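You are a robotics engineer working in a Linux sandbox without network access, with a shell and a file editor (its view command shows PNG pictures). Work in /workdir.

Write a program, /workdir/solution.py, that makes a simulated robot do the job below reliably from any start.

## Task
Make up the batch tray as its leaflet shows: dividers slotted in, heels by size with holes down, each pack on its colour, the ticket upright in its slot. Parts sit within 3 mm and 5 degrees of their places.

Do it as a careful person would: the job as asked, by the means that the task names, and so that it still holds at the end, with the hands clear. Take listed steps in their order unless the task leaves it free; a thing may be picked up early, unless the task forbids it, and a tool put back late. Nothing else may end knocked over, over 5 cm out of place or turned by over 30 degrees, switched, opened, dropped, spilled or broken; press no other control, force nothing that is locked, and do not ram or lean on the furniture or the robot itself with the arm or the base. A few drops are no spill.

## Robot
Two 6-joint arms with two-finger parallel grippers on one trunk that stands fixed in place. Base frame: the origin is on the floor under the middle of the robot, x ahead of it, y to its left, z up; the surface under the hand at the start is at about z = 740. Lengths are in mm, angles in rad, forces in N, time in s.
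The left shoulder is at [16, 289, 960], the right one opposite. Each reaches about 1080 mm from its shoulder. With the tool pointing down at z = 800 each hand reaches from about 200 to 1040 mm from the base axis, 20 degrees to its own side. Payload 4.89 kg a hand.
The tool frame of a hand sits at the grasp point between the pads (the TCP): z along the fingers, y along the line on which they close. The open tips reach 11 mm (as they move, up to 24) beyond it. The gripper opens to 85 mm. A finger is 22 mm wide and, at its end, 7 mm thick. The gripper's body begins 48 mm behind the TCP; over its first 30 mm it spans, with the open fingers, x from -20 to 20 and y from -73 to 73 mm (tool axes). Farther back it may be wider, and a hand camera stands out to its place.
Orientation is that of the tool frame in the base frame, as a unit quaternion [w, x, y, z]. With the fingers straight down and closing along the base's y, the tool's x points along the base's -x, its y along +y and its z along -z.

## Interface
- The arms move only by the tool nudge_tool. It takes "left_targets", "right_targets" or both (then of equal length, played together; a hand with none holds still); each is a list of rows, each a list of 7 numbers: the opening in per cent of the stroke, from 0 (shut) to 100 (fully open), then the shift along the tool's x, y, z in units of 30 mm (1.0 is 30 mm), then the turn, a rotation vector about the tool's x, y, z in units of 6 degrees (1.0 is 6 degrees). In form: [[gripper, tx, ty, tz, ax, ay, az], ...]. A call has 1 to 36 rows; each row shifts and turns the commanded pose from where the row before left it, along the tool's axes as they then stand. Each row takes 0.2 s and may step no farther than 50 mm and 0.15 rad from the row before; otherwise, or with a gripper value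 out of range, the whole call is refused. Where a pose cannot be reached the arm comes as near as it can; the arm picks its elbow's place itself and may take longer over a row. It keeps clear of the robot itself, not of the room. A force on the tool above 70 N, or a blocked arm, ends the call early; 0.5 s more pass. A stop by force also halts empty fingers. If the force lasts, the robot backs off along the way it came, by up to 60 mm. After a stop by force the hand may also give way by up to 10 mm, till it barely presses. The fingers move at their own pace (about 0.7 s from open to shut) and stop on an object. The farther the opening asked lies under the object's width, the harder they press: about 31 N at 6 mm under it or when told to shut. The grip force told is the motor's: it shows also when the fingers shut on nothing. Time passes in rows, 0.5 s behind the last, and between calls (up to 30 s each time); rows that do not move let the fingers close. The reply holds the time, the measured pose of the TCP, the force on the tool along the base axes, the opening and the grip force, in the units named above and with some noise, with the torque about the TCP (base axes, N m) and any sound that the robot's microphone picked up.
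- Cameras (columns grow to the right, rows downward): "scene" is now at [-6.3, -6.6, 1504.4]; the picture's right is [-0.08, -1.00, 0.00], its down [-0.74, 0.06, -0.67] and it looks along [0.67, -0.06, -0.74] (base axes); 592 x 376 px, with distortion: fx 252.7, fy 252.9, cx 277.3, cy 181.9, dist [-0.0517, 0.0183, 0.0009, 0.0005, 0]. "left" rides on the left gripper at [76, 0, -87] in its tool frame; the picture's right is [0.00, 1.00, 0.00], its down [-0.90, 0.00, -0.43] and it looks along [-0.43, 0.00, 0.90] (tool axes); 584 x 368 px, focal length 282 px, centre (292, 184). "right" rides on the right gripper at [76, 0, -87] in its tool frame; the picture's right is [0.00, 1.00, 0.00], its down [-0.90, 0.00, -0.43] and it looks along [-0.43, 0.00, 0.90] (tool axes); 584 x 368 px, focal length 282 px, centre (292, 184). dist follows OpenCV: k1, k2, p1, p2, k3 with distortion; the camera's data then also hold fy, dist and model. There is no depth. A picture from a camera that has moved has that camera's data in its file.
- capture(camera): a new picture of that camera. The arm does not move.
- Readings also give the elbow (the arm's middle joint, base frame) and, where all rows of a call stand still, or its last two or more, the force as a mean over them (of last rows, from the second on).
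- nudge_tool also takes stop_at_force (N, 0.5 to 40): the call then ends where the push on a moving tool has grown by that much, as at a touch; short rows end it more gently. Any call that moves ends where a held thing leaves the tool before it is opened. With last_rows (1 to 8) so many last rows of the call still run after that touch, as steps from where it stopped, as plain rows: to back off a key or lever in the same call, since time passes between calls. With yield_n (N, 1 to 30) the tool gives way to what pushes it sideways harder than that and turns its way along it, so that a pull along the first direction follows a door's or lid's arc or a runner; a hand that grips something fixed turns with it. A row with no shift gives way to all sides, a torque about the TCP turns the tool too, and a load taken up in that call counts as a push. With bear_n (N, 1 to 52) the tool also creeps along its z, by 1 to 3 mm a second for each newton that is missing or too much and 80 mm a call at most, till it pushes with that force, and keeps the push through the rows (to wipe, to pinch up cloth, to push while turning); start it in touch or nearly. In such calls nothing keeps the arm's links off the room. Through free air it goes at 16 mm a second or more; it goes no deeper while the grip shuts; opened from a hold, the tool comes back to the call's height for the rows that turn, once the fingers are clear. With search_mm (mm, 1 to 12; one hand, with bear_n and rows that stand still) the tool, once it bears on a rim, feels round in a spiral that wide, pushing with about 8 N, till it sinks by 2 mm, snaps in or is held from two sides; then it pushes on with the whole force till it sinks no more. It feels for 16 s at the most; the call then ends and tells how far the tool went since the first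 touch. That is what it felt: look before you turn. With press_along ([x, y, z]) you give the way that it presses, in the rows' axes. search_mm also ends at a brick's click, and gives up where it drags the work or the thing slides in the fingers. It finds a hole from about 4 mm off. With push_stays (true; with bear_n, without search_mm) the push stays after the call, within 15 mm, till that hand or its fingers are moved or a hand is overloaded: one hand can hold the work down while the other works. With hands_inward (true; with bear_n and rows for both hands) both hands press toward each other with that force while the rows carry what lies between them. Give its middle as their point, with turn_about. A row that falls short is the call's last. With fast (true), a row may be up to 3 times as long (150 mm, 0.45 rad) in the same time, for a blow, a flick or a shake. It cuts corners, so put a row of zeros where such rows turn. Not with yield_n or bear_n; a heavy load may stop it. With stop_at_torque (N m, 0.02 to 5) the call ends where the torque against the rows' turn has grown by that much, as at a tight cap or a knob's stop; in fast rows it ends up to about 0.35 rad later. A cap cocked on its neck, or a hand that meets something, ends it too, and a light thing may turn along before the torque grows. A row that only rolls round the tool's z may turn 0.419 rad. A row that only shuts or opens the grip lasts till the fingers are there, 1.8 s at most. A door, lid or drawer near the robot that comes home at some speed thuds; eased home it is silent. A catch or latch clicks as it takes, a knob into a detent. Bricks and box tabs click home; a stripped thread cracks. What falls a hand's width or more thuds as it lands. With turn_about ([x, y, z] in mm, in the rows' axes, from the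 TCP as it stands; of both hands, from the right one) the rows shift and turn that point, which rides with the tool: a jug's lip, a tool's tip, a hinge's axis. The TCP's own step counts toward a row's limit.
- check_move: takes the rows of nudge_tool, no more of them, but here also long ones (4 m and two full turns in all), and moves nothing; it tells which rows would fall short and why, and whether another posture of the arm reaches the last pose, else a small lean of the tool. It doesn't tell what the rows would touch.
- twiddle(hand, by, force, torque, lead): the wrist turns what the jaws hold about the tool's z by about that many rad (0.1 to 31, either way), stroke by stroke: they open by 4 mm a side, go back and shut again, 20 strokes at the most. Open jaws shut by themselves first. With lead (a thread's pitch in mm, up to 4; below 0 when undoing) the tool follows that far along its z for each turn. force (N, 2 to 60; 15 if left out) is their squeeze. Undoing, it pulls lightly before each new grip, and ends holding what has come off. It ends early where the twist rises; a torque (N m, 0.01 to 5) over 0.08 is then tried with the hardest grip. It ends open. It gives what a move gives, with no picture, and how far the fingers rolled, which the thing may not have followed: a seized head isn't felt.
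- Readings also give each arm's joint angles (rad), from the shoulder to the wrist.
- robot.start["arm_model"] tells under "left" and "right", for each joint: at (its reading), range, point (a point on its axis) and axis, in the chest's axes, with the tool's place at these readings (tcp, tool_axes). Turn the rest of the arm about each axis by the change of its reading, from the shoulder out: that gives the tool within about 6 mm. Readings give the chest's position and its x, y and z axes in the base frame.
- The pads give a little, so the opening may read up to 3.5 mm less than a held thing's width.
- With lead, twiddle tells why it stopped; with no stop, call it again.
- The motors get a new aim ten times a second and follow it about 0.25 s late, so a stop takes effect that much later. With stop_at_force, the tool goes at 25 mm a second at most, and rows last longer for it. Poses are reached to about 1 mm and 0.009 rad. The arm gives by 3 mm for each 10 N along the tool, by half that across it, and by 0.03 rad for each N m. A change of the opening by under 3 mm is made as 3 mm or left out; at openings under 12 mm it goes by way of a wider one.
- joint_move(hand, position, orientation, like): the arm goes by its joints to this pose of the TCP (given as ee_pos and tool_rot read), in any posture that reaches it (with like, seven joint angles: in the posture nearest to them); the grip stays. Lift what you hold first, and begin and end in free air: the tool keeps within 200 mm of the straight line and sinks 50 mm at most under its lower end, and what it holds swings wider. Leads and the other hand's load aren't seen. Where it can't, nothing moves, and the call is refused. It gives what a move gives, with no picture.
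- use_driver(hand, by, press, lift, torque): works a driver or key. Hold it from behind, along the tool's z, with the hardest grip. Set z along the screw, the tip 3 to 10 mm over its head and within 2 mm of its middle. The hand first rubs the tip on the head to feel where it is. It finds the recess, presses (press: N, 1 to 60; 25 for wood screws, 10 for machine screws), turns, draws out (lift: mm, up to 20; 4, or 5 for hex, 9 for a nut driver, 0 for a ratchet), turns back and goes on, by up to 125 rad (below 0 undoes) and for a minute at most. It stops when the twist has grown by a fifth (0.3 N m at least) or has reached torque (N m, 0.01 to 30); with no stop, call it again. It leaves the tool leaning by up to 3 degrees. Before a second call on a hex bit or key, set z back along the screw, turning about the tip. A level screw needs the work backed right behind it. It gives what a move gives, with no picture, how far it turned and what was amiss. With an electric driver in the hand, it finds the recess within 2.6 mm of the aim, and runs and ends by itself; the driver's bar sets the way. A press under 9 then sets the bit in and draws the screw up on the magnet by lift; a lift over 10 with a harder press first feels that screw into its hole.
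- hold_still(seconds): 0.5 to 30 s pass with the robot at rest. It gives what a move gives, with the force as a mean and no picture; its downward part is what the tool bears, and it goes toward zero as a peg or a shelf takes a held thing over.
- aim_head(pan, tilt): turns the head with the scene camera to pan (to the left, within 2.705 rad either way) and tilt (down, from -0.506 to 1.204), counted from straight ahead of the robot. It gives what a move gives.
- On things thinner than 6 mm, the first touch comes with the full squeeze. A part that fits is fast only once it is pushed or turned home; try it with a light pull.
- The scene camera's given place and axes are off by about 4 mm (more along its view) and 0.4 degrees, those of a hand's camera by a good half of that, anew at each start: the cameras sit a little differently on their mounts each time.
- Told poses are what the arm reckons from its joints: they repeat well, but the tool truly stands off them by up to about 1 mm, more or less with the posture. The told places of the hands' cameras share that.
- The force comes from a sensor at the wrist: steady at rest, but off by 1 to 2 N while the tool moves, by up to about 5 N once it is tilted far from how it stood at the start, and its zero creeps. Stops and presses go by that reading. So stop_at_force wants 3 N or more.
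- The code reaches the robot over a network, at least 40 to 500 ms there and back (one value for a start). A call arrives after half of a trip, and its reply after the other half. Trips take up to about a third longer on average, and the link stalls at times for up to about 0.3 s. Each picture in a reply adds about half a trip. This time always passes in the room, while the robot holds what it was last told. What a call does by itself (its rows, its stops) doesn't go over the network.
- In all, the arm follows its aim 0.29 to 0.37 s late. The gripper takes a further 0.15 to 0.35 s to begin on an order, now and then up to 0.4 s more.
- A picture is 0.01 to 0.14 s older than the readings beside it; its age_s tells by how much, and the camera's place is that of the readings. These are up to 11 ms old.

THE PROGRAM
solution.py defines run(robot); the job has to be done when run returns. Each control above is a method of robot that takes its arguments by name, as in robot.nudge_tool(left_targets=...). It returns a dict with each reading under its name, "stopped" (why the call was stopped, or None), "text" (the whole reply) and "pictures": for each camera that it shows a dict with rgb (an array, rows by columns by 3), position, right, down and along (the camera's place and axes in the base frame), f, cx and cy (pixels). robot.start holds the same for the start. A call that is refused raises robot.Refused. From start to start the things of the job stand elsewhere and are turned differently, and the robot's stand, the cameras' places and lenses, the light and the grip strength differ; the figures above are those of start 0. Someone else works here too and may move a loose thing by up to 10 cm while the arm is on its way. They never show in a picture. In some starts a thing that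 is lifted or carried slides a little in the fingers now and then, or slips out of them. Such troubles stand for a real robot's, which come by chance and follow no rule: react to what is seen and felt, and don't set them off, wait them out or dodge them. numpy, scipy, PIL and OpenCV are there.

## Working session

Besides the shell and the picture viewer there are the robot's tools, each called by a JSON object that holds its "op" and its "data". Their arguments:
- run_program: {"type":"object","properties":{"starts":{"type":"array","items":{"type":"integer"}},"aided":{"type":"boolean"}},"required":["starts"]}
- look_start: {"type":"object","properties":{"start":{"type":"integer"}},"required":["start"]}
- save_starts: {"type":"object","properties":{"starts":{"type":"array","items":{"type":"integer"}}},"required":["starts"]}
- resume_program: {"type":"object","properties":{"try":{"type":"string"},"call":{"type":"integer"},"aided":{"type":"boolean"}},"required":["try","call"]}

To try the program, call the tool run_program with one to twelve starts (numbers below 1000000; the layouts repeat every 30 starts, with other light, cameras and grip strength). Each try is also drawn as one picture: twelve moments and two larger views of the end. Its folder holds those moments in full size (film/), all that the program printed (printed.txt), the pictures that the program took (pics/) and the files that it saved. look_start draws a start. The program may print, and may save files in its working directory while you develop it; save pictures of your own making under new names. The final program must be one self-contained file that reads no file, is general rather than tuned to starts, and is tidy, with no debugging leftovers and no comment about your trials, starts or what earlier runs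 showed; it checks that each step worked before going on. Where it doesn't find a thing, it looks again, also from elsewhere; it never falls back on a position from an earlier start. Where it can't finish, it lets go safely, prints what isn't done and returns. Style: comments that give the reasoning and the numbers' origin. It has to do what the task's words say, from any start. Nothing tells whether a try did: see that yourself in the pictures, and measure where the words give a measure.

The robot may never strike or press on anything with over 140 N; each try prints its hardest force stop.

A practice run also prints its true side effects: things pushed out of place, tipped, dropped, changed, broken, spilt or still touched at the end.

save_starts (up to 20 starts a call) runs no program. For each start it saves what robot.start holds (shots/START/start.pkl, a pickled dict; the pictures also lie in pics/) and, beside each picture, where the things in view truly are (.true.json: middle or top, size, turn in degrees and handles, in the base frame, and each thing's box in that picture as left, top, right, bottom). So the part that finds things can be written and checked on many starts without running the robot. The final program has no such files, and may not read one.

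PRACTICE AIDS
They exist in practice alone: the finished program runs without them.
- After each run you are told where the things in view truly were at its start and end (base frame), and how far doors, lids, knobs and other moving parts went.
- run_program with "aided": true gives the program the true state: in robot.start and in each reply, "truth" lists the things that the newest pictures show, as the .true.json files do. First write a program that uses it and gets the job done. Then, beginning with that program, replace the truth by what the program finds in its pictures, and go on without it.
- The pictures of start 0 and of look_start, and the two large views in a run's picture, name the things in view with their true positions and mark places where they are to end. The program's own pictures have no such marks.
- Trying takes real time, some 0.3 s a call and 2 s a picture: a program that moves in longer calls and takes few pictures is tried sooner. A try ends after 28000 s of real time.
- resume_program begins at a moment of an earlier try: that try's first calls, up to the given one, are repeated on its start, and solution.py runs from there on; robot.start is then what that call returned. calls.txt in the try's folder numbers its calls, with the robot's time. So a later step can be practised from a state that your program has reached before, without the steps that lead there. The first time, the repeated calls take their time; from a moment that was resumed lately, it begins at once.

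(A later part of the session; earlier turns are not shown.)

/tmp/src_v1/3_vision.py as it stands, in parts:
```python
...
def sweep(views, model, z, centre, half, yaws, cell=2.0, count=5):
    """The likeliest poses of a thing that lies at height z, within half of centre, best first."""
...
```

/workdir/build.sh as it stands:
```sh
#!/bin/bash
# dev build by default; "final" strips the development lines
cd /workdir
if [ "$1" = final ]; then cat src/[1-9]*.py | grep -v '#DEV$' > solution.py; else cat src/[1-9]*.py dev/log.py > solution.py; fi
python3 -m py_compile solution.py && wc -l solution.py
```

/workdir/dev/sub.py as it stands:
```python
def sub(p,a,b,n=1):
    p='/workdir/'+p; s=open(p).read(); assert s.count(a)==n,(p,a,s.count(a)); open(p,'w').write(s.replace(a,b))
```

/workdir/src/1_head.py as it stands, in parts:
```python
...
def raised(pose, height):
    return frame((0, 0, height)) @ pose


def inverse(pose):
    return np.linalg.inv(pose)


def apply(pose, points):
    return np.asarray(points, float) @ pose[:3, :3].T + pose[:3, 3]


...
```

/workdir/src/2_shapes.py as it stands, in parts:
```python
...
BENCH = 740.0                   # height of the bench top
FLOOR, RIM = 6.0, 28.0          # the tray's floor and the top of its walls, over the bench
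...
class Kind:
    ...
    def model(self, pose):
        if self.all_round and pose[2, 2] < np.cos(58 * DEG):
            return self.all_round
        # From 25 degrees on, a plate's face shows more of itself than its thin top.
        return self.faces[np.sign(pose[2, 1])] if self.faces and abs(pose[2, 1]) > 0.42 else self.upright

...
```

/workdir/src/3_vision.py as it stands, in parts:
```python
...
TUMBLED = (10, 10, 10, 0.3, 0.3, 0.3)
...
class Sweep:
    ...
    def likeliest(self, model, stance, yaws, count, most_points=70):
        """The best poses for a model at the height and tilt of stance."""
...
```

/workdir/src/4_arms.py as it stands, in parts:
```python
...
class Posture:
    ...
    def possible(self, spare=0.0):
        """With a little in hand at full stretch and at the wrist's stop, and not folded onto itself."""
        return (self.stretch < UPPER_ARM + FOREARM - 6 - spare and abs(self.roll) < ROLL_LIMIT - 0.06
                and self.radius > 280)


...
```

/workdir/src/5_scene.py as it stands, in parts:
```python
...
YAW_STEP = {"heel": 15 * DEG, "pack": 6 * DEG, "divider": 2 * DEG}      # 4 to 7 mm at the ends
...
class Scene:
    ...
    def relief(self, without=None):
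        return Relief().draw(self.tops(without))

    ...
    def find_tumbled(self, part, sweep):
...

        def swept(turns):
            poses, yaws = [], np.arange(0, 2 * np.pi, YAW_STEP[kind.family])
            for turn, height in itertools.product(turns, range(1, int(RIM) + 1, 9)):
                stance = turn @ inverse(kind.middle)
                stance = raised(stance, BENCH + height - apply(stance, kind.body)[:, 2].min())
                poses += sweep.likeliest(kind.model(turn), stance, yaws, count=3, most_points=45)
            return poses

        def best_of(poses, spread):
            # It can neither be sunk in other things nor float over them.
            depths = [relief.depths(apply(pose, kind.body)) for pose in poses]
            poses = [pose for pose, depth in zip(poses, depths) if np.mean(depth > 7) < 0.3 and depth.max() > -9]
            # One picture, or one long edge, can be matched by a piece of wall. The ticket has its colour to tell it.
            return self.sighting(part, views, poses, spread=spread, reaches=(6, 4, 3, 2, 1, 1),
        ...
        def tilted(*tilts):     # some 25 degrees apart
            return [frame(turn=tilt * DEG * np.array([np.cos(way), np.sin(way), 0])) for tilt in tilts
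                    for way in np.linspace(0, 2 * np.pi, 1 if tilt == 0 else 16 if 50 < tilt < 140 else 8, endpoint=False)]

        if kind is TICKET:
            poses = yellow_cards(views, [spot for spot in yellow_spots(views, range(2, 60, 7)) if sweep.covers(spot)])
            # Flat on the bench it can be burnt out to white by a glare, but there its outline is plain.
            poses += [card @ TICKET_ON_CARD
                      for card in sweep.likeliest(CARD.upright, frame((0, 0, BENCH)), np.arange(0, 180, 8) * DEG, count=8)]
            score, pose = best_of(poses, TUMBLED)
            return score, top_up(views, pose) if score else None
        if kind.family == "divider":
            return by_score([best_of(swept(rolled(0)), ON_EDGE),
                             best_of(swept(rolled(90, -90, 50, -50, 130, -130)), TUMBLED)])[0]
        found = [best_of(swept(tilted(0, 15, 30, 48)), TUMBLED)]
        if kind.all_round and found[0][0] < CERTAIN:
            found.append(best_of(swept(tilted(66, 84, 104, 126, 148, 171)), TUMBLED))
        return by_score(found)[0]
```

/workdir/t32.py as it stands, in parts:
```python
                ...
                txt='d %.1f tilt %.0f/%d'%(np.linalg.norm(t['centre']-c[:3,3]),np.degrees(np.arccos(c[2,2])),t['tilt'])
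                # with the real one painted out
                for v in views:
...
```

```bash
cd /workdir && cp -r src dev/src_ctx10a && cat > /tmp/e.py <<'EOF'
exec(open('dev/sub.py').read())
sub('src/5_scene.py','''        def swept(turns):
            poses, yaws = [], np.arange(0, 2 * np.pi, YAW_STEP[kind.family])
            for turn, height in itertools.product(turns, range(1, int(RIM) + 1, 9)):
                stance = turn @ inverse(kind.middle)
                stance = raised(stance, BENCH + height - apply(stance, kind.body)[:, 2].min())
                poses += sweep.likeliest(kind.model(turn), stance, yaws, count=3, most_points=45)
            return poses

        def best_of(poses, spread):
            # It can neither be sunk in other things nor float over them.
            depths = [relief.depths(apply(pose, kind.body)) for pose in poses]
            poses = [pose for pose, depth in zip(poses, depths) if np.mean(depth > 7) < 0.3 and depth.max() > -9]
''','''        def possible(pose):
            """It can neither be sunk in other things nor float over them."""
            depths = relief.depths(apply(pose, kind.body))
            return np.mean(depths > 7) < 0.3 and depths.max() > -9

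        def swept(turns, model=None):
            poses, yaws = [], np.arange(0, 2 * np.pi, YAW_STEP[kind.family])
            for turn, height in itertools.product(turns, range(1, int(RIM) + 1, 9)):
                stance = turn @ inverse(kind.middle)
                stance = raised(stance, BENCH + height - apply(stance, kind.body)[:, 2].min())
                likely = sweep.likeliest(model or kind.model(turn), stance, yaws, count=20, most_points=45)
                poses += itertools.islice(filter(possible, likely), 4)
            return poses

        def best_of(poses, spread):
''')
sub('src/5_scene.py','''            score, pose = best_of(poses, TUMBLED)
            return score, top_up''','''            score, pose = best_of(list(filter(possible, poses)), TUMBLED)
            return score, top_up''')
sub('src/5_scene.py','''            found.append(best_of(swept(tilted(66, 84, 104, 126, 148, 171)), TUMBLED))''',
'''            found.append(best_of(swept(tilted(22, 36, 51, 66, 84, 104, 126, 148, 171), kind.all_round), TUMBLED))''')
sub('src/5_scene.py','''1 if tilt == 0 else 16 if 50 < tilt < 140 else 8''','''1 if tilt == 0 else 16 if 35 < tilt < 140 else 8''')
EOF
python3 /tmp/e.py && sed -i 's/^                # with the real one painted out/                if os.environ.get("NOFALSE"): print(run[5:],ks[0],kind,"%.2f"%s,txt,"%.0fs"%dt,flush=True); continue/' t32.py && (NOFALSE=1 timeout 560 python3 t32.py '040*14[5-7]' > /tmp/a.txt 2>&1 & NOFALSE=1 timeout 560 python3 t32.py '040*14[89]' '040*150' > /tmp/b.txt 2>&1; wait); cat /tmp/a.txt /tmp/b.txt
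```

```text
040_start145 101 large heel 0.88 d 0.9 tilt 25/25 8s
040_start145 139 large heel 0.57 d 144.8 tilt 42/0 43s
040_start145 183 medium heel 0.90 d 0.7 tilt 172/171 41s
040_start145 251 medium heel 1.00 d 0.7 tilt 1/0 8s
040_start145 302 small heel 0.94 d 0.3 tilt 1/0 8s
040_start145 330 small heel 0.99 d 0.6 tilt 1/0 7s
040_start145 357 red pack 0.93 d 0.7 tilt 16/16 12s
040_start145 384 white pack 0.94 d 0.5 tilt 3/0 12s
040_start145 411 grey pack 0.96 d 0.5 tilt 15/15 11s
040_start146 101 large heel 0.98 d 0.9 tilt 2/0 8s
040_start146 129 large heel 0.98 d 0.6 tilt 23/24 8s
040_start146 167 medium heel 0.97 d 1.1 tilt 36/37 39s
040_start147 100 large heel 0.99 d 1.0 tilt 1/0 8s
040_start147 128 large heel 0.99 d 0.6 tilt 0/0 8s
040_start147 166 medium heel 0.98 d 1.5 tilt 1/0 8s
040_start147 194 medium heel 0.98 d 1.3 tilt 0/0 9s
040_start147 232 small heel 0.99 d 0.5 tilt 2/0 5s
040_start147 260 small heel 0.99 d 0.7 tilt 2/0 8s
040_start147 300 red pack 0.91 d 0.9 tilt 12/12 13s
040_start147 335 white pack 0.95 d 0.7 tilt 2/0 12s
040_start147 362 grey pack 0.96 d 0.5 tilt 1/0 13s
040_start148 150 large heel 0.99 d 1.4 tilt 5/6 8s
040_start148 178 large heel 0.95 d 0.3 tilt 28/28 8s
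040_start148 216 medium heel 0.99 d 1.1 tilt 1/0 8s
040_start148 254 medium heel 0.99 d 1.1 tilt 1/0 8s
040_start148 282 small heel 0.99 d 0.5 tilt 3/0 5s
040_start148 310 small heel 0.98 d 0.7 tilt 1/0 8s
040_start148 337 red pack 0.90 d 1.4 tilt 12/12 13s
040_start148 429 grey pack 0.94 d 0.6 tilt 14/15 12s
040_start149 107 large heel 0.97 d 0.8 tilt 1/0 8s
040_start149 135 large heel 0.99 d 0.6 tilt 4/5 8s
040_start149 172 medium heel 0.63 d 182.7 tilt 48/6 39s
040_start149 217 medium heel 0.99 d 0.4 tilt 1/0 8s
040_start149 245 small heel 0.97 d 1.3 tilt 2/0 7s
040_start149 273 small heel 0.99 d 0.6 tilt 3/0 8s
040_start149 320 red pack 0.97 d 0.8 tilt 1/0 11s
040_start149 377 white pack 0.98 d 0.5 tilt 1/0 11s
040_start149 404 grey pack 0.96 d 1.1 tilt 30/30 11s
040_start150 66 short divider 0.92 d 1.4 tilt 0/6 26s
040_start150 173 large heel 0.99 d 1.3 tilt 19/19 6s
040_start150 201 large heel 0.91 d 0.8 tilt 35/36 8s
040_start150 213 large heel 0.90 d 0.9 tilt 32/33 9s
040_start150 251 medium heel 0.99 d 1.3 tilt 2/0 5s
040_start150 279 medium heel 0.98 d 1.1 tilt 0/0 8s
040_start150 318 small heel 0.99 d 1.0 tilt 1/0 5s
040_start150 346 small heel 0.91 d 0.7 tilt 2/0 8s
040_start150 371 small heel 0.99 d 0.8 tilt 0/0 8s
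040_start150 398 red pack 0.94 d 0.7 tilt 0/0 13s
040_start150 425 white pack 0.98 d 0.8 tilt 22/21 13s
040_start150 452 grey pack 0.92 d 1.1 tilt 13/13 13s
```

```bash
cd /workdir && cat dev/resume.py; cat dev/log.py; cat dev/drop.py; ls runs/040_start146/s1[5-7]*; grep -n '^16[0-8]' runs/040_start146/calls.txt | cut -c1-120; cat dev/d.sh dev/s.sh
```

```text
# usage: resume.py run:dumpcall ... (then resume at call dumpcall-1)
import sys,os,pickle,base64,zlib,glob,subprocess
os.chdir('/workdir'); subprocess.run(['./build.sh'],stdout=subprocess.DEVNULL); D={}
for a in sys.argv[1:]:
    r,c=a.split(':'); c=int(c)
    t=[float(l.split()[1]) for l in open(f'runs/{r}/calls.txt') if l.split()[0]==str(c-1)][0]
    D[t]=pickle.load(open(f'runs/{r}/s{c:03d}.pkl','rb'))
open('solution.py','a').write(f'''
import base64,zlib
_D=_pickle.loads(zlib.decompress(base64.b64decode({base64.b64encode(zlib.compress(pickle.dumps(D)))!r})))
def _work(self):
    d=_D[min(_D,key=lambda t:abs(t-self.arms.reading['clock']))]
    self.scene=s=Scene(d['tray']); s.rack,s.stand=d['rack'],d['stand']; self.arms.mount=d['mount']
    s.surroundings=u=Surroundings.__new__(Surroundings); u.cell=4; u.heights,u.edge=d['sur']
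    u.brink=u.inland(level_grid(u.ORIGIN + (u.EXTENT - 4) / 2, (u.EXTENT - 4) / 2, 4, BENCH))<-20
    for p,(pose,near,home) in zip(s.parts,d['parts']): p.pose,p.near,p.home=pose,near,home
    part=s.parts[d['index']]; log('EMULATED resume',part.kind)
    twins=[p for p in s.parts if p.kind is part.kind and p is not part]
    def free(): return [pl for pl in PLACES[part.kind] if not any(p.pose is not None and distance(p.pose,s.tray@pl)<8 for p in twins)]
    places=free(); share=len(PLACES[part.kind])//(1+len(twins))
    self.undone=[(part,places[:share])]+([(twins[0],places[share:])] if places[share:] else [])
    self.bring(*self.undone[0])
Job.work=_work
''')

# ---- development wrapper (not part of the solution)
import pickle as _pickle
np.set_printoptions(suppress=True, precision=2, linewidth=200)
def show(F): return np.r_[F[:3,3],np.degrees(Rotation.from_matrix(F[:3,:3]).as_rotvec())]
def showd(a,b): return offset(a,b)/[1,1,1,DEG,DEG,DEG]
_LOG=open('log.txt','w')
def log(*a): print(*a,file=_LOG,flush=True)
class _Spy:
    def __init__(s,r): s.r=r; s.start=r.start; s.Refused=r.Refused; s.n=0; s.last=r.start; s.truth=r.start.get('truth')
    def __getattr__(s,name):
        def call(**k):
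            out=getattr(s.r,name)(**k); s.n+=1; s.truth=out.get('truth',s.truth)
            if name=='capture':
                h=k['camera']; log(f'  #{s.n} picture {h}')
                _pickle.dump(dict(pic={a:b for a,b in out['pictures'][h].items() if a!='rgb'},hand=h,truth=out.get('truth'),read={a:b for a,b in s.last.items() if a!='pictures'}),open(f'p{s.n:03d}.pkl','wb'))
            elif 'clock' in out:
                s.last=out
                if 'out of reach' in out['text']: log(f'  #{s.n} SHORT',[l for l in out['text'].split('\n') if 'out of reach' in l])
                if out['stopped'] or 'heard' in out['text'] or 'sound' in out['text']: log(f'  #{s.n} t={out["clock"]} stopped:',out['stopped'],[l for l in out['text'].split('\n') if 'heard' in l or 'sound' in l])
            return out
        return call
def true_error(arms,kind,pose):
    T=arms.robot.truth
    if not T: return ''
    c=pose@frame((0,0,kind.height/2))
    L=[t for t in T if all(w in t['name'] for w in str(kind).split()) and 'stand' not in t['name']]
    if not L: return 'TRUE unseen'
    t=min(L,key=lambda t:np.linalg.norm(c[:3,3]-t['centre']))
    d=c[:3,:3].T@(t['centre']-c[:3,3])
    return 'TRUE-est %s yaw %.1f tilt %s'%(np.round(d,1),wrap(t['yaw']*DEG-yaw_of(c))/DEG,t['tilt'])
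_run=run
def run(robot): _run(_Spy(robot))
def dump(job,part):
    s=job.scene; u=s.surroundings
    _pickle.dump(dict(tray=s.tray,rack=s.rack,stand=s.stand,sur=u and (u.heights,u.edge),mount=job.arms.mount,index=s.parts.index(part),
        parts=[(p.pose,p.near,p.home) for p in s.parts]),open(f's{job.arms.robot.n:03d}.pkl','wb'))

# ---- emulated drops (development only)
DROP={'heel':1,'pack':1}
ONLY=('divider','heel','pack')
ROWS_AT=(1,3,4,5,6,7,8,9,10,11,12,14,16)
_carry=Job.carry; _count=collections.Counter(); _sab=[None]
def _dropping(self,part,hand,grasp,end):
    f=part.kind.family
    if _count[id(part)]<DROP.get(f,0):
        _count[id(part)]+=1
        _sab[0]=ROWS_AT[int(abs(self.scene.tray[0,3]*1000+self.arms.reading['clock']*10))%len(ROWS_AT)]
    return _carry(self,part,hand,grasp,end)
Job.carry=_dropping
_get=_Spy.__getattr__
def _getattr(s,name):
    call=_get(s,name)
    if name!='nudge_tool' or _sab[0] is None: return call
    def sab(**k):
        n=_sab[0]; _sab[0]=None
        for key in k:
            if key.endswith('targets'):
                n=min(n,max(0,len(k[key])-3)); rows=(k[key]+[k[key][-1][:1]+[0]*6]*3)[:n+3]
                k[key]=[[min(100,r[0]+(22 if i>=n else 0))]+r[1:] for i,r in enumerate(rows)]
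        log('  EMULATED DROP at row',n)
        return call(**k)
    return sab
_Spy.__getattr__=_getattr
_steps=Job.steps
Job.steps=lambda self:[s for s in _steps(self) if s[0].kind.family in ONLY]
runs/040_start146/s158.pkl
runs/040_start146/s165.pkl
160:160 344.7 s capture
161:161 346.4 s nudge_tool
162:162 350.8 s nudge_tool
163:163 353.5 s nudge_tool
164:164 355.1 s nudge_tool
165:165 358.8 s nudge_tool
166:166 360.8 s nudge_tool
167:167 360.9 s capture
168:168 364.3 s nudge_tool
#!/bin/bash
# compact story of the drops in a run: d.sh NNN [start]
for f in /workdir/runs/$1_start${2:-*}/log.txt; do echo "== $(basename $(dirname $f))"
awk '/EMULATED|left the tool/{on=1} /DONE/{if(on)printf " DONE\n"; on=0}
 on&&/^(long|short|large|medium|small|red|white|grey|ticket)/{printf " | %s", (k==$1)?"":$1; k=$1}
 !on&&/^(long|short|large|medium|small|red|white|grey|ticket)/{k=$1; nm=$1}
 /EMULATED/{printf "%s drop%s:", nm, $5} /left the tool/{printf " SLIP"}
 on&&/upright/{for(i=2;i<=NF;i++) if($i+0==$i){printf " u%s",$i; break}} on&&/tumbled/{printf " t%s",$2}
 on&&/found/{gsub(/[][]/," "); printf " (%s %s %s y%s t%s)",$3,$4,$5,$7,$9}
 on&&/  plan/{printf " %s-%s %s",$2,substr($3,1,1),$5} on&&/make room/{printf " ROOM"} on&&/rescue at/{printf " rescue"} on&&/  leg/{printf " leg"} on&&/  under/{printf " scoop:%s",$2}
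 on&&/  look/{if($2<0.7)printf " look%s",$2} on&&/seated/{printf " seat%s",$2} on&&/  slide/{printf " slide"}
 /TROUBLE/&&!/left the fingers/{$1=""; printf " [%s]",substr($0,2,42)} /FAILED/{printf "\n%s\n",$0} /FINAL/{print}' $f | cut -c1-${3:-420}; done
#!/bin/bash
# summary without the plain one-shot successes
python3 /workdir/dev/sum.py $1 | cut -c1-${2:-240} | awk '!/^(long|short|large|medium|small|red|white|grey|ticket).*:( P-[lr] [0-9.]+\/[0-9.]+)( fall[0-9.]+ left[0-9.]+)?( \|  slide)? OK/' | grep -v '^ *$' | grep -v '>>END'
```

```bash
cd /workdir && python3 dev/resume.py 035_start145:218 035_start146:155 040_start146:165 && wc -l solution.py
```

```text
2334 solution.py
```

{"op": "resume_program", "data": {"try": "040_start146", "call": 165, "aided": true}}

```text
start 146: the program ran to its end; ended at 448 s after 31 calls; force stops 0; side effects: none; picture: runs/041_start146/film.png
truly, at the start (base frame, mm): wooden batch tray middle [689.0, 106.0, 754.0], turned 91.0 degrees; small bare heel middle [559.0, -377.0, 748.0], turned -145.0 degrees; small bare heel middle [865.0, 482.0, 748.0], turned 157.0 degrees; banded pack of grey covers middle [582.0, -247.0, 751.0], turned -109.0 degrees; medium bare heel middle [570.0, 346.0, 749.0], turned 41.0 degrees; medium bare heel middle [741.0, -337.0, 749.0], turned 174.0 degrees; banded pack of white covers middle [897.0, -176.0, 751.0], turned -106.0 degrees; large bare heel middle [828.0, -331.0, 751.0], turned -112.0 degrees; large bare heel middle [694.0, 517.0, 751.0], turned 92.0 degrees; banded pack of red covers middle [726.0, -167.0, 751.0], turned -88.0 degrees; long divider middle [780.0, 415.0, 757.0], turned 6.0 degrees; short divider middle [786.0, 356.0, 757.0], turned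 6.0 degrees; long divider middle [783.0, 385.0, 757.0], turned 6.0 degrees; short divider middle [789.0, 326.0, 757.0], turned 6.0 degrees; yellow batch ticket middle [894.0, 218.0, 775.0], turned -81.0 degrees; divider rack middle [785.0, 371.0, 747.0], turned -84.0 degrees
truly, at the end (base frame, mm): wooden batch tray middle [689.0, 106.0, 754.0], turned 91.0 degrees; small bare heel middle [559.0, -377.0, 748.0], turned -145.0 degrees; small bare heel middle [865.0, 482.0, 748.0], turned 157.0 degrees; banded pack of grey covers middle [582.0, -247.0, 751.0], turned -109.0 degrees; medium bare heel middle [570.0, 346.0, 749.0], turned 41.0 degrees; medium bare heel middle [697.0, -13.0, 756.0], turned 91.0 degrees; banded pack of white covers middle [897.0, -176.0, 751.0], turned -106.0 degrees; large bare heel middle [619.0, -15.0, 757.0], turned 92.0 degrees; large bare heel middle [619.0, 67.0, 757.0], turned 91.0 degrees; banded pack of red covers middle [726.0, -167.0, 751.0], turned -88.0 degrees; long divider middle [656.0, 106.0, 757.0], turned 91.0 degrees; short divider middle [697.0, 29.0, 757.0], turned 1.0 degrees; long divider middle [734.0, 107.0, 757.0], turned 91.0 degrees; short divider middle [695.0, 110.0, 757.0], turned 1.0 degrees; yellow batch ticket middle [894.0, 218.0, 775.0], turned -81.0 degrees; star nut middle [563.0, -600.0, 749.0], turned -90.0 degrees
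The tray is made up, and every part was seen in its place.
```

{"op": "resume_program", "data": {"try": "035_start145", "call": 218, "aided": true}}

```text
start 145: the program ran to its end; ended at 587 s after 52 calls; force stops 0; side effects: none; picture: runs/042_start145/film.png
truly, at the start (base frame, mm): wooden batch tray middle [737.0, -94.0, 754.0], turned -85.0 degrees; small bare heel middle [612.0, -527.0, 748.0], turned 122.0 degrees; small bare heel middle [984.0, 236.0, 748.0], turned -15.0 degrees; banded pack of grey covers middle [634.0, -359.0, 751.0], turned -103.0 degrees; medium bare heel middle [633.0, 286.0, 749.0], turned 100.0 degrees; medium bare heel middle [735.0, -529.0, 749.0], turned -49.0 degrees; banded pack of white covers middle [899.0, -384.0, 751.0], turned -169.0 degrees; large bare heel middle [836.0, -552.0, 751.0], turned 43.0 degrees; large bare heel middle [756.0, 315.0, 751.0], turned -80.0 degrees; banded pack of red covers middle [752.0, -401.0, 751.0], turned -109.0 degrees; long divider middle [775.0, 204.0, 757.0], turned 1.0 degrees; short divider middle [776.0, 144.0, 757.0], turned 1.0 degrees; long divider middle [775.0, 174.0, 757.0], turned 1.0 degrees; short divider middle [776.0, 114.0, 757.0], turned 1.0 degrees; yellow batch ticket middle [921.0, -83.0, 775.0], turned -96.0 degrees; divider rack middle [776.0, 159.0, 747.0], turned -89.0 degrees
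truly, at the end (base frame, mm): wooden batch tray middle [734.0, -91.0, 754.0], turned -85.0 degrees; small bare heel middle [612.0, -527.0, 748.0], turned 122.0 degrees; small bare heel middle [984.0, 236.0, 748.0], turned -15.0 degrees; banded pack of grey covers middle [634.0, -359.0, 751.0], turned -103.0 degrees; medium bare heel middle [717.0, 28.0, 756.0], turned -85.0 degrees; medium bare heel middle [725.0, -55.0, 756.0], turned -85.0 degrees; banded pack of white covers middle [899.0, -385.0, 751.0], turned -167.0 degrees; large bare heel middle [802.0, -48.0, 757.0], turned -86.0 degrees; large bare heel middle [796.0, 33.0, 757.0], turned -85.0 degrees; banded pack of red covers middle [752.0, -401.0, 751.0], turned -109.0 degrees; long divider middle [766.0, -88.0, 757.0], turned -85.0 degrees; short divider middle [721.0, -13.0, 757.0], turned 5.0 degrees; long divider middle [689.0, -95.0, 757.0], turned -85.0 degrees; short divider middle [728.0, -95.0, 757.0], turned 5.0 degrees; yellow batch ticket middle [921.0, -83.0, 775.0], turned -96.0 degrees
The tray is made up, and every part was seen in its place.
```

{"op": "resume_program", "data": {"try": "035_start146", "call": 155, "aided": true}}

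```text
start 146: the program ran to its end; ended at 449 s after 39 calls; force stops 0; side effects: none; picture: runs/043_start146/film.png
truly, at the start (base frame, mm): wooden batch tray middle [689.0, 106.0, 754.0], turned 91.0 degrees; small bare heel middle [559.0, -377.0, 748.0], turned -145.0 degrees; small bare heel middle [865.0, 482.0, 748.0], turned 157.0 degrees; banded pack of grey covers middle [582.0, -247.0, 751.0], turned -109.0 degrees; medium bare heel middle [570.0, 346.0, 749.0], turned 41.0 degrees; medium bare heel middle [741.0, -337.0, 749.0], turned 174.0 degrees; banded pack of white covers middle [897.0, -176.0, 751.0], turned -106.0 degrees; large bare heel middle [828.0, -331.0, 751.0], turned -112.0 degrees; large bare heel middle [694.0, 517.0, 751.0], turned 92.0 degrees; banded pack of red covers middle [726.0, -167.0, 751.0], turned -88.0 degrees; long divider middle [780.0, 415.0, 757.0], turned 6.0 degrees; short divider middle [786.0, 356.0, 757.0], turned 6.0 degrees; long divider middle [783.0, 385.0, 757.0], turned 6.0 degrees; short divider middle [789.0, 326.0, 757.0], turned 6.0 degrees; yellow batch ticket middle [894.0, 218.0, 775.0], turned -81.0 degrees; divider rack middle [785.0, 371.0, 747.0], turned -84.0 degrees
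truly, at the end (base frame, mm): wooden batch tray middle [689.0, 107.0, 754.0], turned 91.0 degrees; small bare heel middle [559.0, -377.0, 748.0], turned -145.0 degrees; small bare heel middle [865.0, 482.0, 748.0], turned 157.0 degrees; banded pack of grey covers middle [582.0, -247.0, 751.0], turned -109.0 degrees; medium bare heel middle [570.0, 346.0, 749.0], turned 41.0 degrees; medium bare heel middle [699.0, -11.0, 756.0], turned 93.0 degrees; banded pack of white covers middle [897.0, -176.0, 751.0], turned -106.0 degrees; large bare heel middle [621.0, -14.0, 757.0], turned 91.0 degrees; large bare heel middle [619.0, 67.0, 757.0], turned 91.0 degrees; banded pack of red covers middle [726.0, -167.0, 751.0], turned -88.0 degrees; long divider middle [658.0, 106.0, 757.0], turned 91.0 degrees; short divider middle [698.0, 29.0, 757.0], turned 1.0 degrees; long divider middle [735.0, 107.0, 757.0], turned 91.0 degrees; short divider middle [696.0, 110.0, 757.0], turned 1.0 degrees; yellow batch ticket middle [894.0, 218.0, 775.0], turned -81.0 degrees; star nut middle [563.0, -600.0, 749.0], turned -90.0 degrees
The tray is made up, and every part was seen in its place.
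```

```bash
cd /workdir && for r in 041 042 043; do grep -v picture runs/${r}_*/log.txt | cut -c1-150; echo; done
```

```text
EMULATED resume medium heel
  upright medium heel 0.26 [ 698.62  -78.66  740.     -0.     -0.   -165.16]
  tumbled 0.97 [695.72 -74.75 757.6   23.42 -36.5  112.84]
  found TRUE-est [0.4 0.8 0.9] yaw 0.3 tilt 37
medium heel t=367.9 at [695.72 -74.75 757.6   23.42 -36.5  112.84] off [-61.73   3.63  11.6   -8.16 -35.76  25.48]
  plan Plan right price 10.9 grasp 0.0 to [-119.    0.    6.   -0.]
  look 0.93 [-0.05  0.04  0.1 ] TRUE-est [0.4 0.8 2.1] yaw 0.3 tilt 37
  grip 44.8 of 45.0 opening 63 [1.5, -0.7, -0.6]
  carry lifts [0 0 1 3 5 7 7 7 6 5 0]
  held TRUE-est [0.9 0.  1.5] yaw -0.5 tilt 0
  tray 0.98 [ 0.22 -0.07 -0.1 ]
  down: fall 5.0 left 1.2
  look 0.99 [3.   0.11 0.75] TRUE-est [-0.2  0.9  0.5] yaw 0.3 tilt 0
  tray 0.98 [ 0.2  -0.03  0.02]
medium heel t=425.7 at [697.91  -9.75 746.     0.     0.    91.72] off [2.8  0.18 0.   0.   0.   0.73]
  look 1.0 [-0.23 -0.02  0.33] TRUE-est [0.  0.9 0.5] yaw -0.0 tilt 0
  tray 0.96 [-0.09  0.07  0.04]
  #25 t=437.9 stopped: stopped in row 10 (right hand): the force on the tool changed by as much as was asked; the commanded pose now lies on the row's
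  slide: left 3.9 [ 0.4   0.25 -0.27 -0.08 -0.16 -0.04] [-0.1, 0.3, 3.6]
  look 1.0 [-0.39  0.31 -0.06] TRUE-est [0.  0.8 0.5] yaw 0.0 tilt 0
  tray 0.95 [-0.06  0.12 -0.01]
  DONE medium heel [-0.33  0.16 -0.05]
END 448.4

EMULATED resume medium heel
  upright medium heel 0.33 [731.71 -69.46 746.     0.     0.     6.29]
  tumbled 0.8 [ 738.21 -214.93  766.05  -74.8    44.38  -54.61]
  found TRUE-est [-1.1  0.1 -0.3] yaw -0.3 tilt 83
medium heel t=460.9 at [ 738.21 -214.93  766.05  -74.8    44.38  -54.61] off [161.24   0.07  20.05 -81.32 -17.1   14.63]
  plan Plan right price 9.9 grasp 6.0 to [396.52 -72.01  16.72  42.62]
  look 0.89 [0.06 0.14 0.05] TRUE-est [-1.1  0.  -0.3] yaw -0.4 tilt 83
  tray 0.94 [ 0.19  0.21 -0.09]
  grip 16.3 of 16.3 opening 34 [0.2, 1.8, 0.5]
  carry lifts [15 17 17 17  0  0  0 10 11 11 11]
  down: fall 0.0 left 1.0
  upright medium heel 0.99 [ 690.11 -487.27  740.      0.      0.    -45.25]
  found TRUE-est [-0.3  0.1  0.5] yaw 0.3 tilt 0
medium heel t=527.9 at [ 690.11 -487.27  740.      0.      0.    -45.25] off [428.4  -70.71  -6.     0.     0.    39.94]
  plan Plan right price 32.8 grasp 8.0 to [400. -78.   0. -90.]
  look 1.0 [ 0.06  0.26 -0.35] TRUE-est [-0.3 -0.2  0.5] yaw 0.6 tilt 0
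  grip 52.8 of 53.0 opening 71 [-0.4, 0.3, -0.4]
  carry lifts [0 0 0 0 0 0 0 0 0 0 0 0 0 0 0 0 0 0 0 0 0 0]
  down: fall 0.0 left 0.3
  look 0.99 [ 0.16 -0.97 -0.2 ] TRUE-est [0.4 0.5 0.5] yaw 0.4 tilt 0
medium heel t=556.6 at [ 683.33 -495.5   740.     -0.     -0.   -175.39] off [436.03 -78.16  -6.    -0.    -0.   -90.2 ]
  plan Plan right price 10.1 grasp 0.0 to [-37.   0.   6.  -0.]
  look 0.99 [0.29 0.36 0.08] TRUE-est [0.1 0.1 0.5] yaw 0.3 tilt 0
  grip 44.8 of 45.0 opening 63 [0.4, 0.9, -0.1]
  carry lifts [0 0 0 0 0 0 0 0 0 0 0 0 0 0 0 0]
  held TRUE-est [-0.2  0.1  0.3] yaw 0.4 tilt 0
  tray 0.93 [-0.14 -0.07  0.14]
  down: fall 5.3 left 0.5
  look 0.99 [-0.13  0.25  0.36] TRUE-est [0.9 0.2 0.5] yaw -0.3 tilt 0
  tray 0.93 [-0.19 -0.19 -0.04]
  DONE medium heel [0.06 0.42 0.39]
END 587.3

EMULATED resume medium heel
  upright medium heel 0.39 [764.97  69.09 746.     0.     0.    92.88]
  tumbled 0.91 [738.28 -83.78 766.29 113.16 -97.8    1.14]
  found TRUE-est [-0.2  0.5 -0.9] yaw -0.5 tilt 148
medium heel t=344.2 at [738.28 -83.78 766.29 113.16 -97.8    1.14] off [ -72.2   -37.65   20.29    9.78 -155.15  -29.36]
  plan Plan right price 19.4 grasp 11.3 to [-400.     67.08   21.44   82.67]
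  look 0.94 [-1.55  0.52  0.49] TRUE-est [ 1.4 -0.  -1.3] yaw 0.0 tilt 148
  grip 44.0 of 44.0 opening 62 [0.0, -1.4, -1.6]
  carry lifts [18 18  1  5 13 15 16 18 18 18 18 18 16 14 14 11  7  7  7  7  6  6  5  5  5  4  3  2  1  0  0  0]
  down: fall 0.0 left 0.4
  upright medium heel 0.97 [ 635.6  -294.65  740.      0.      0.    174.98]
  found TRUE-est [ 0.7 -0.6  0.5] yaw 0.0 tilt 0
medium heel t=418.3 at [ 635.6  -294.65  740.      0.      0.    174.98] off [-281.03   69.11   -6.      0.      0.     83.86]
  plan Plan right price 10.1 grasp 0.0 to [-119.    0.    6.   -0.]
  look 0.99 [-0.1   0.21 -0.2 ] TRUE-est [ 0.8 -0.8  0.5] yaw 0.2 tilt 0
  grip 44.8 of 45.0 opening 63 [0.6, -0.2, -0.1]
  carry lifts [0 0 0 0 0 0 0 0 0 0 0 0 0 0 0]
  held TRUE-est [-0.1  0.1 -0.1] yaw -0.1 tilt 0
  tray 0.98 [0.02 0.47 0.01]
  down: fall 5.0 left 0.6
  look 0.99 [ 0.82 -0.67  1.34] TRUE-est [0.5 0.4 0.5] yaw 0.5 tilt 0
  tray 0.98 [-0.19 -0.51  0.06]
  DONE medium heel [ 1.   -0.03  1.28]
END 449.4
```

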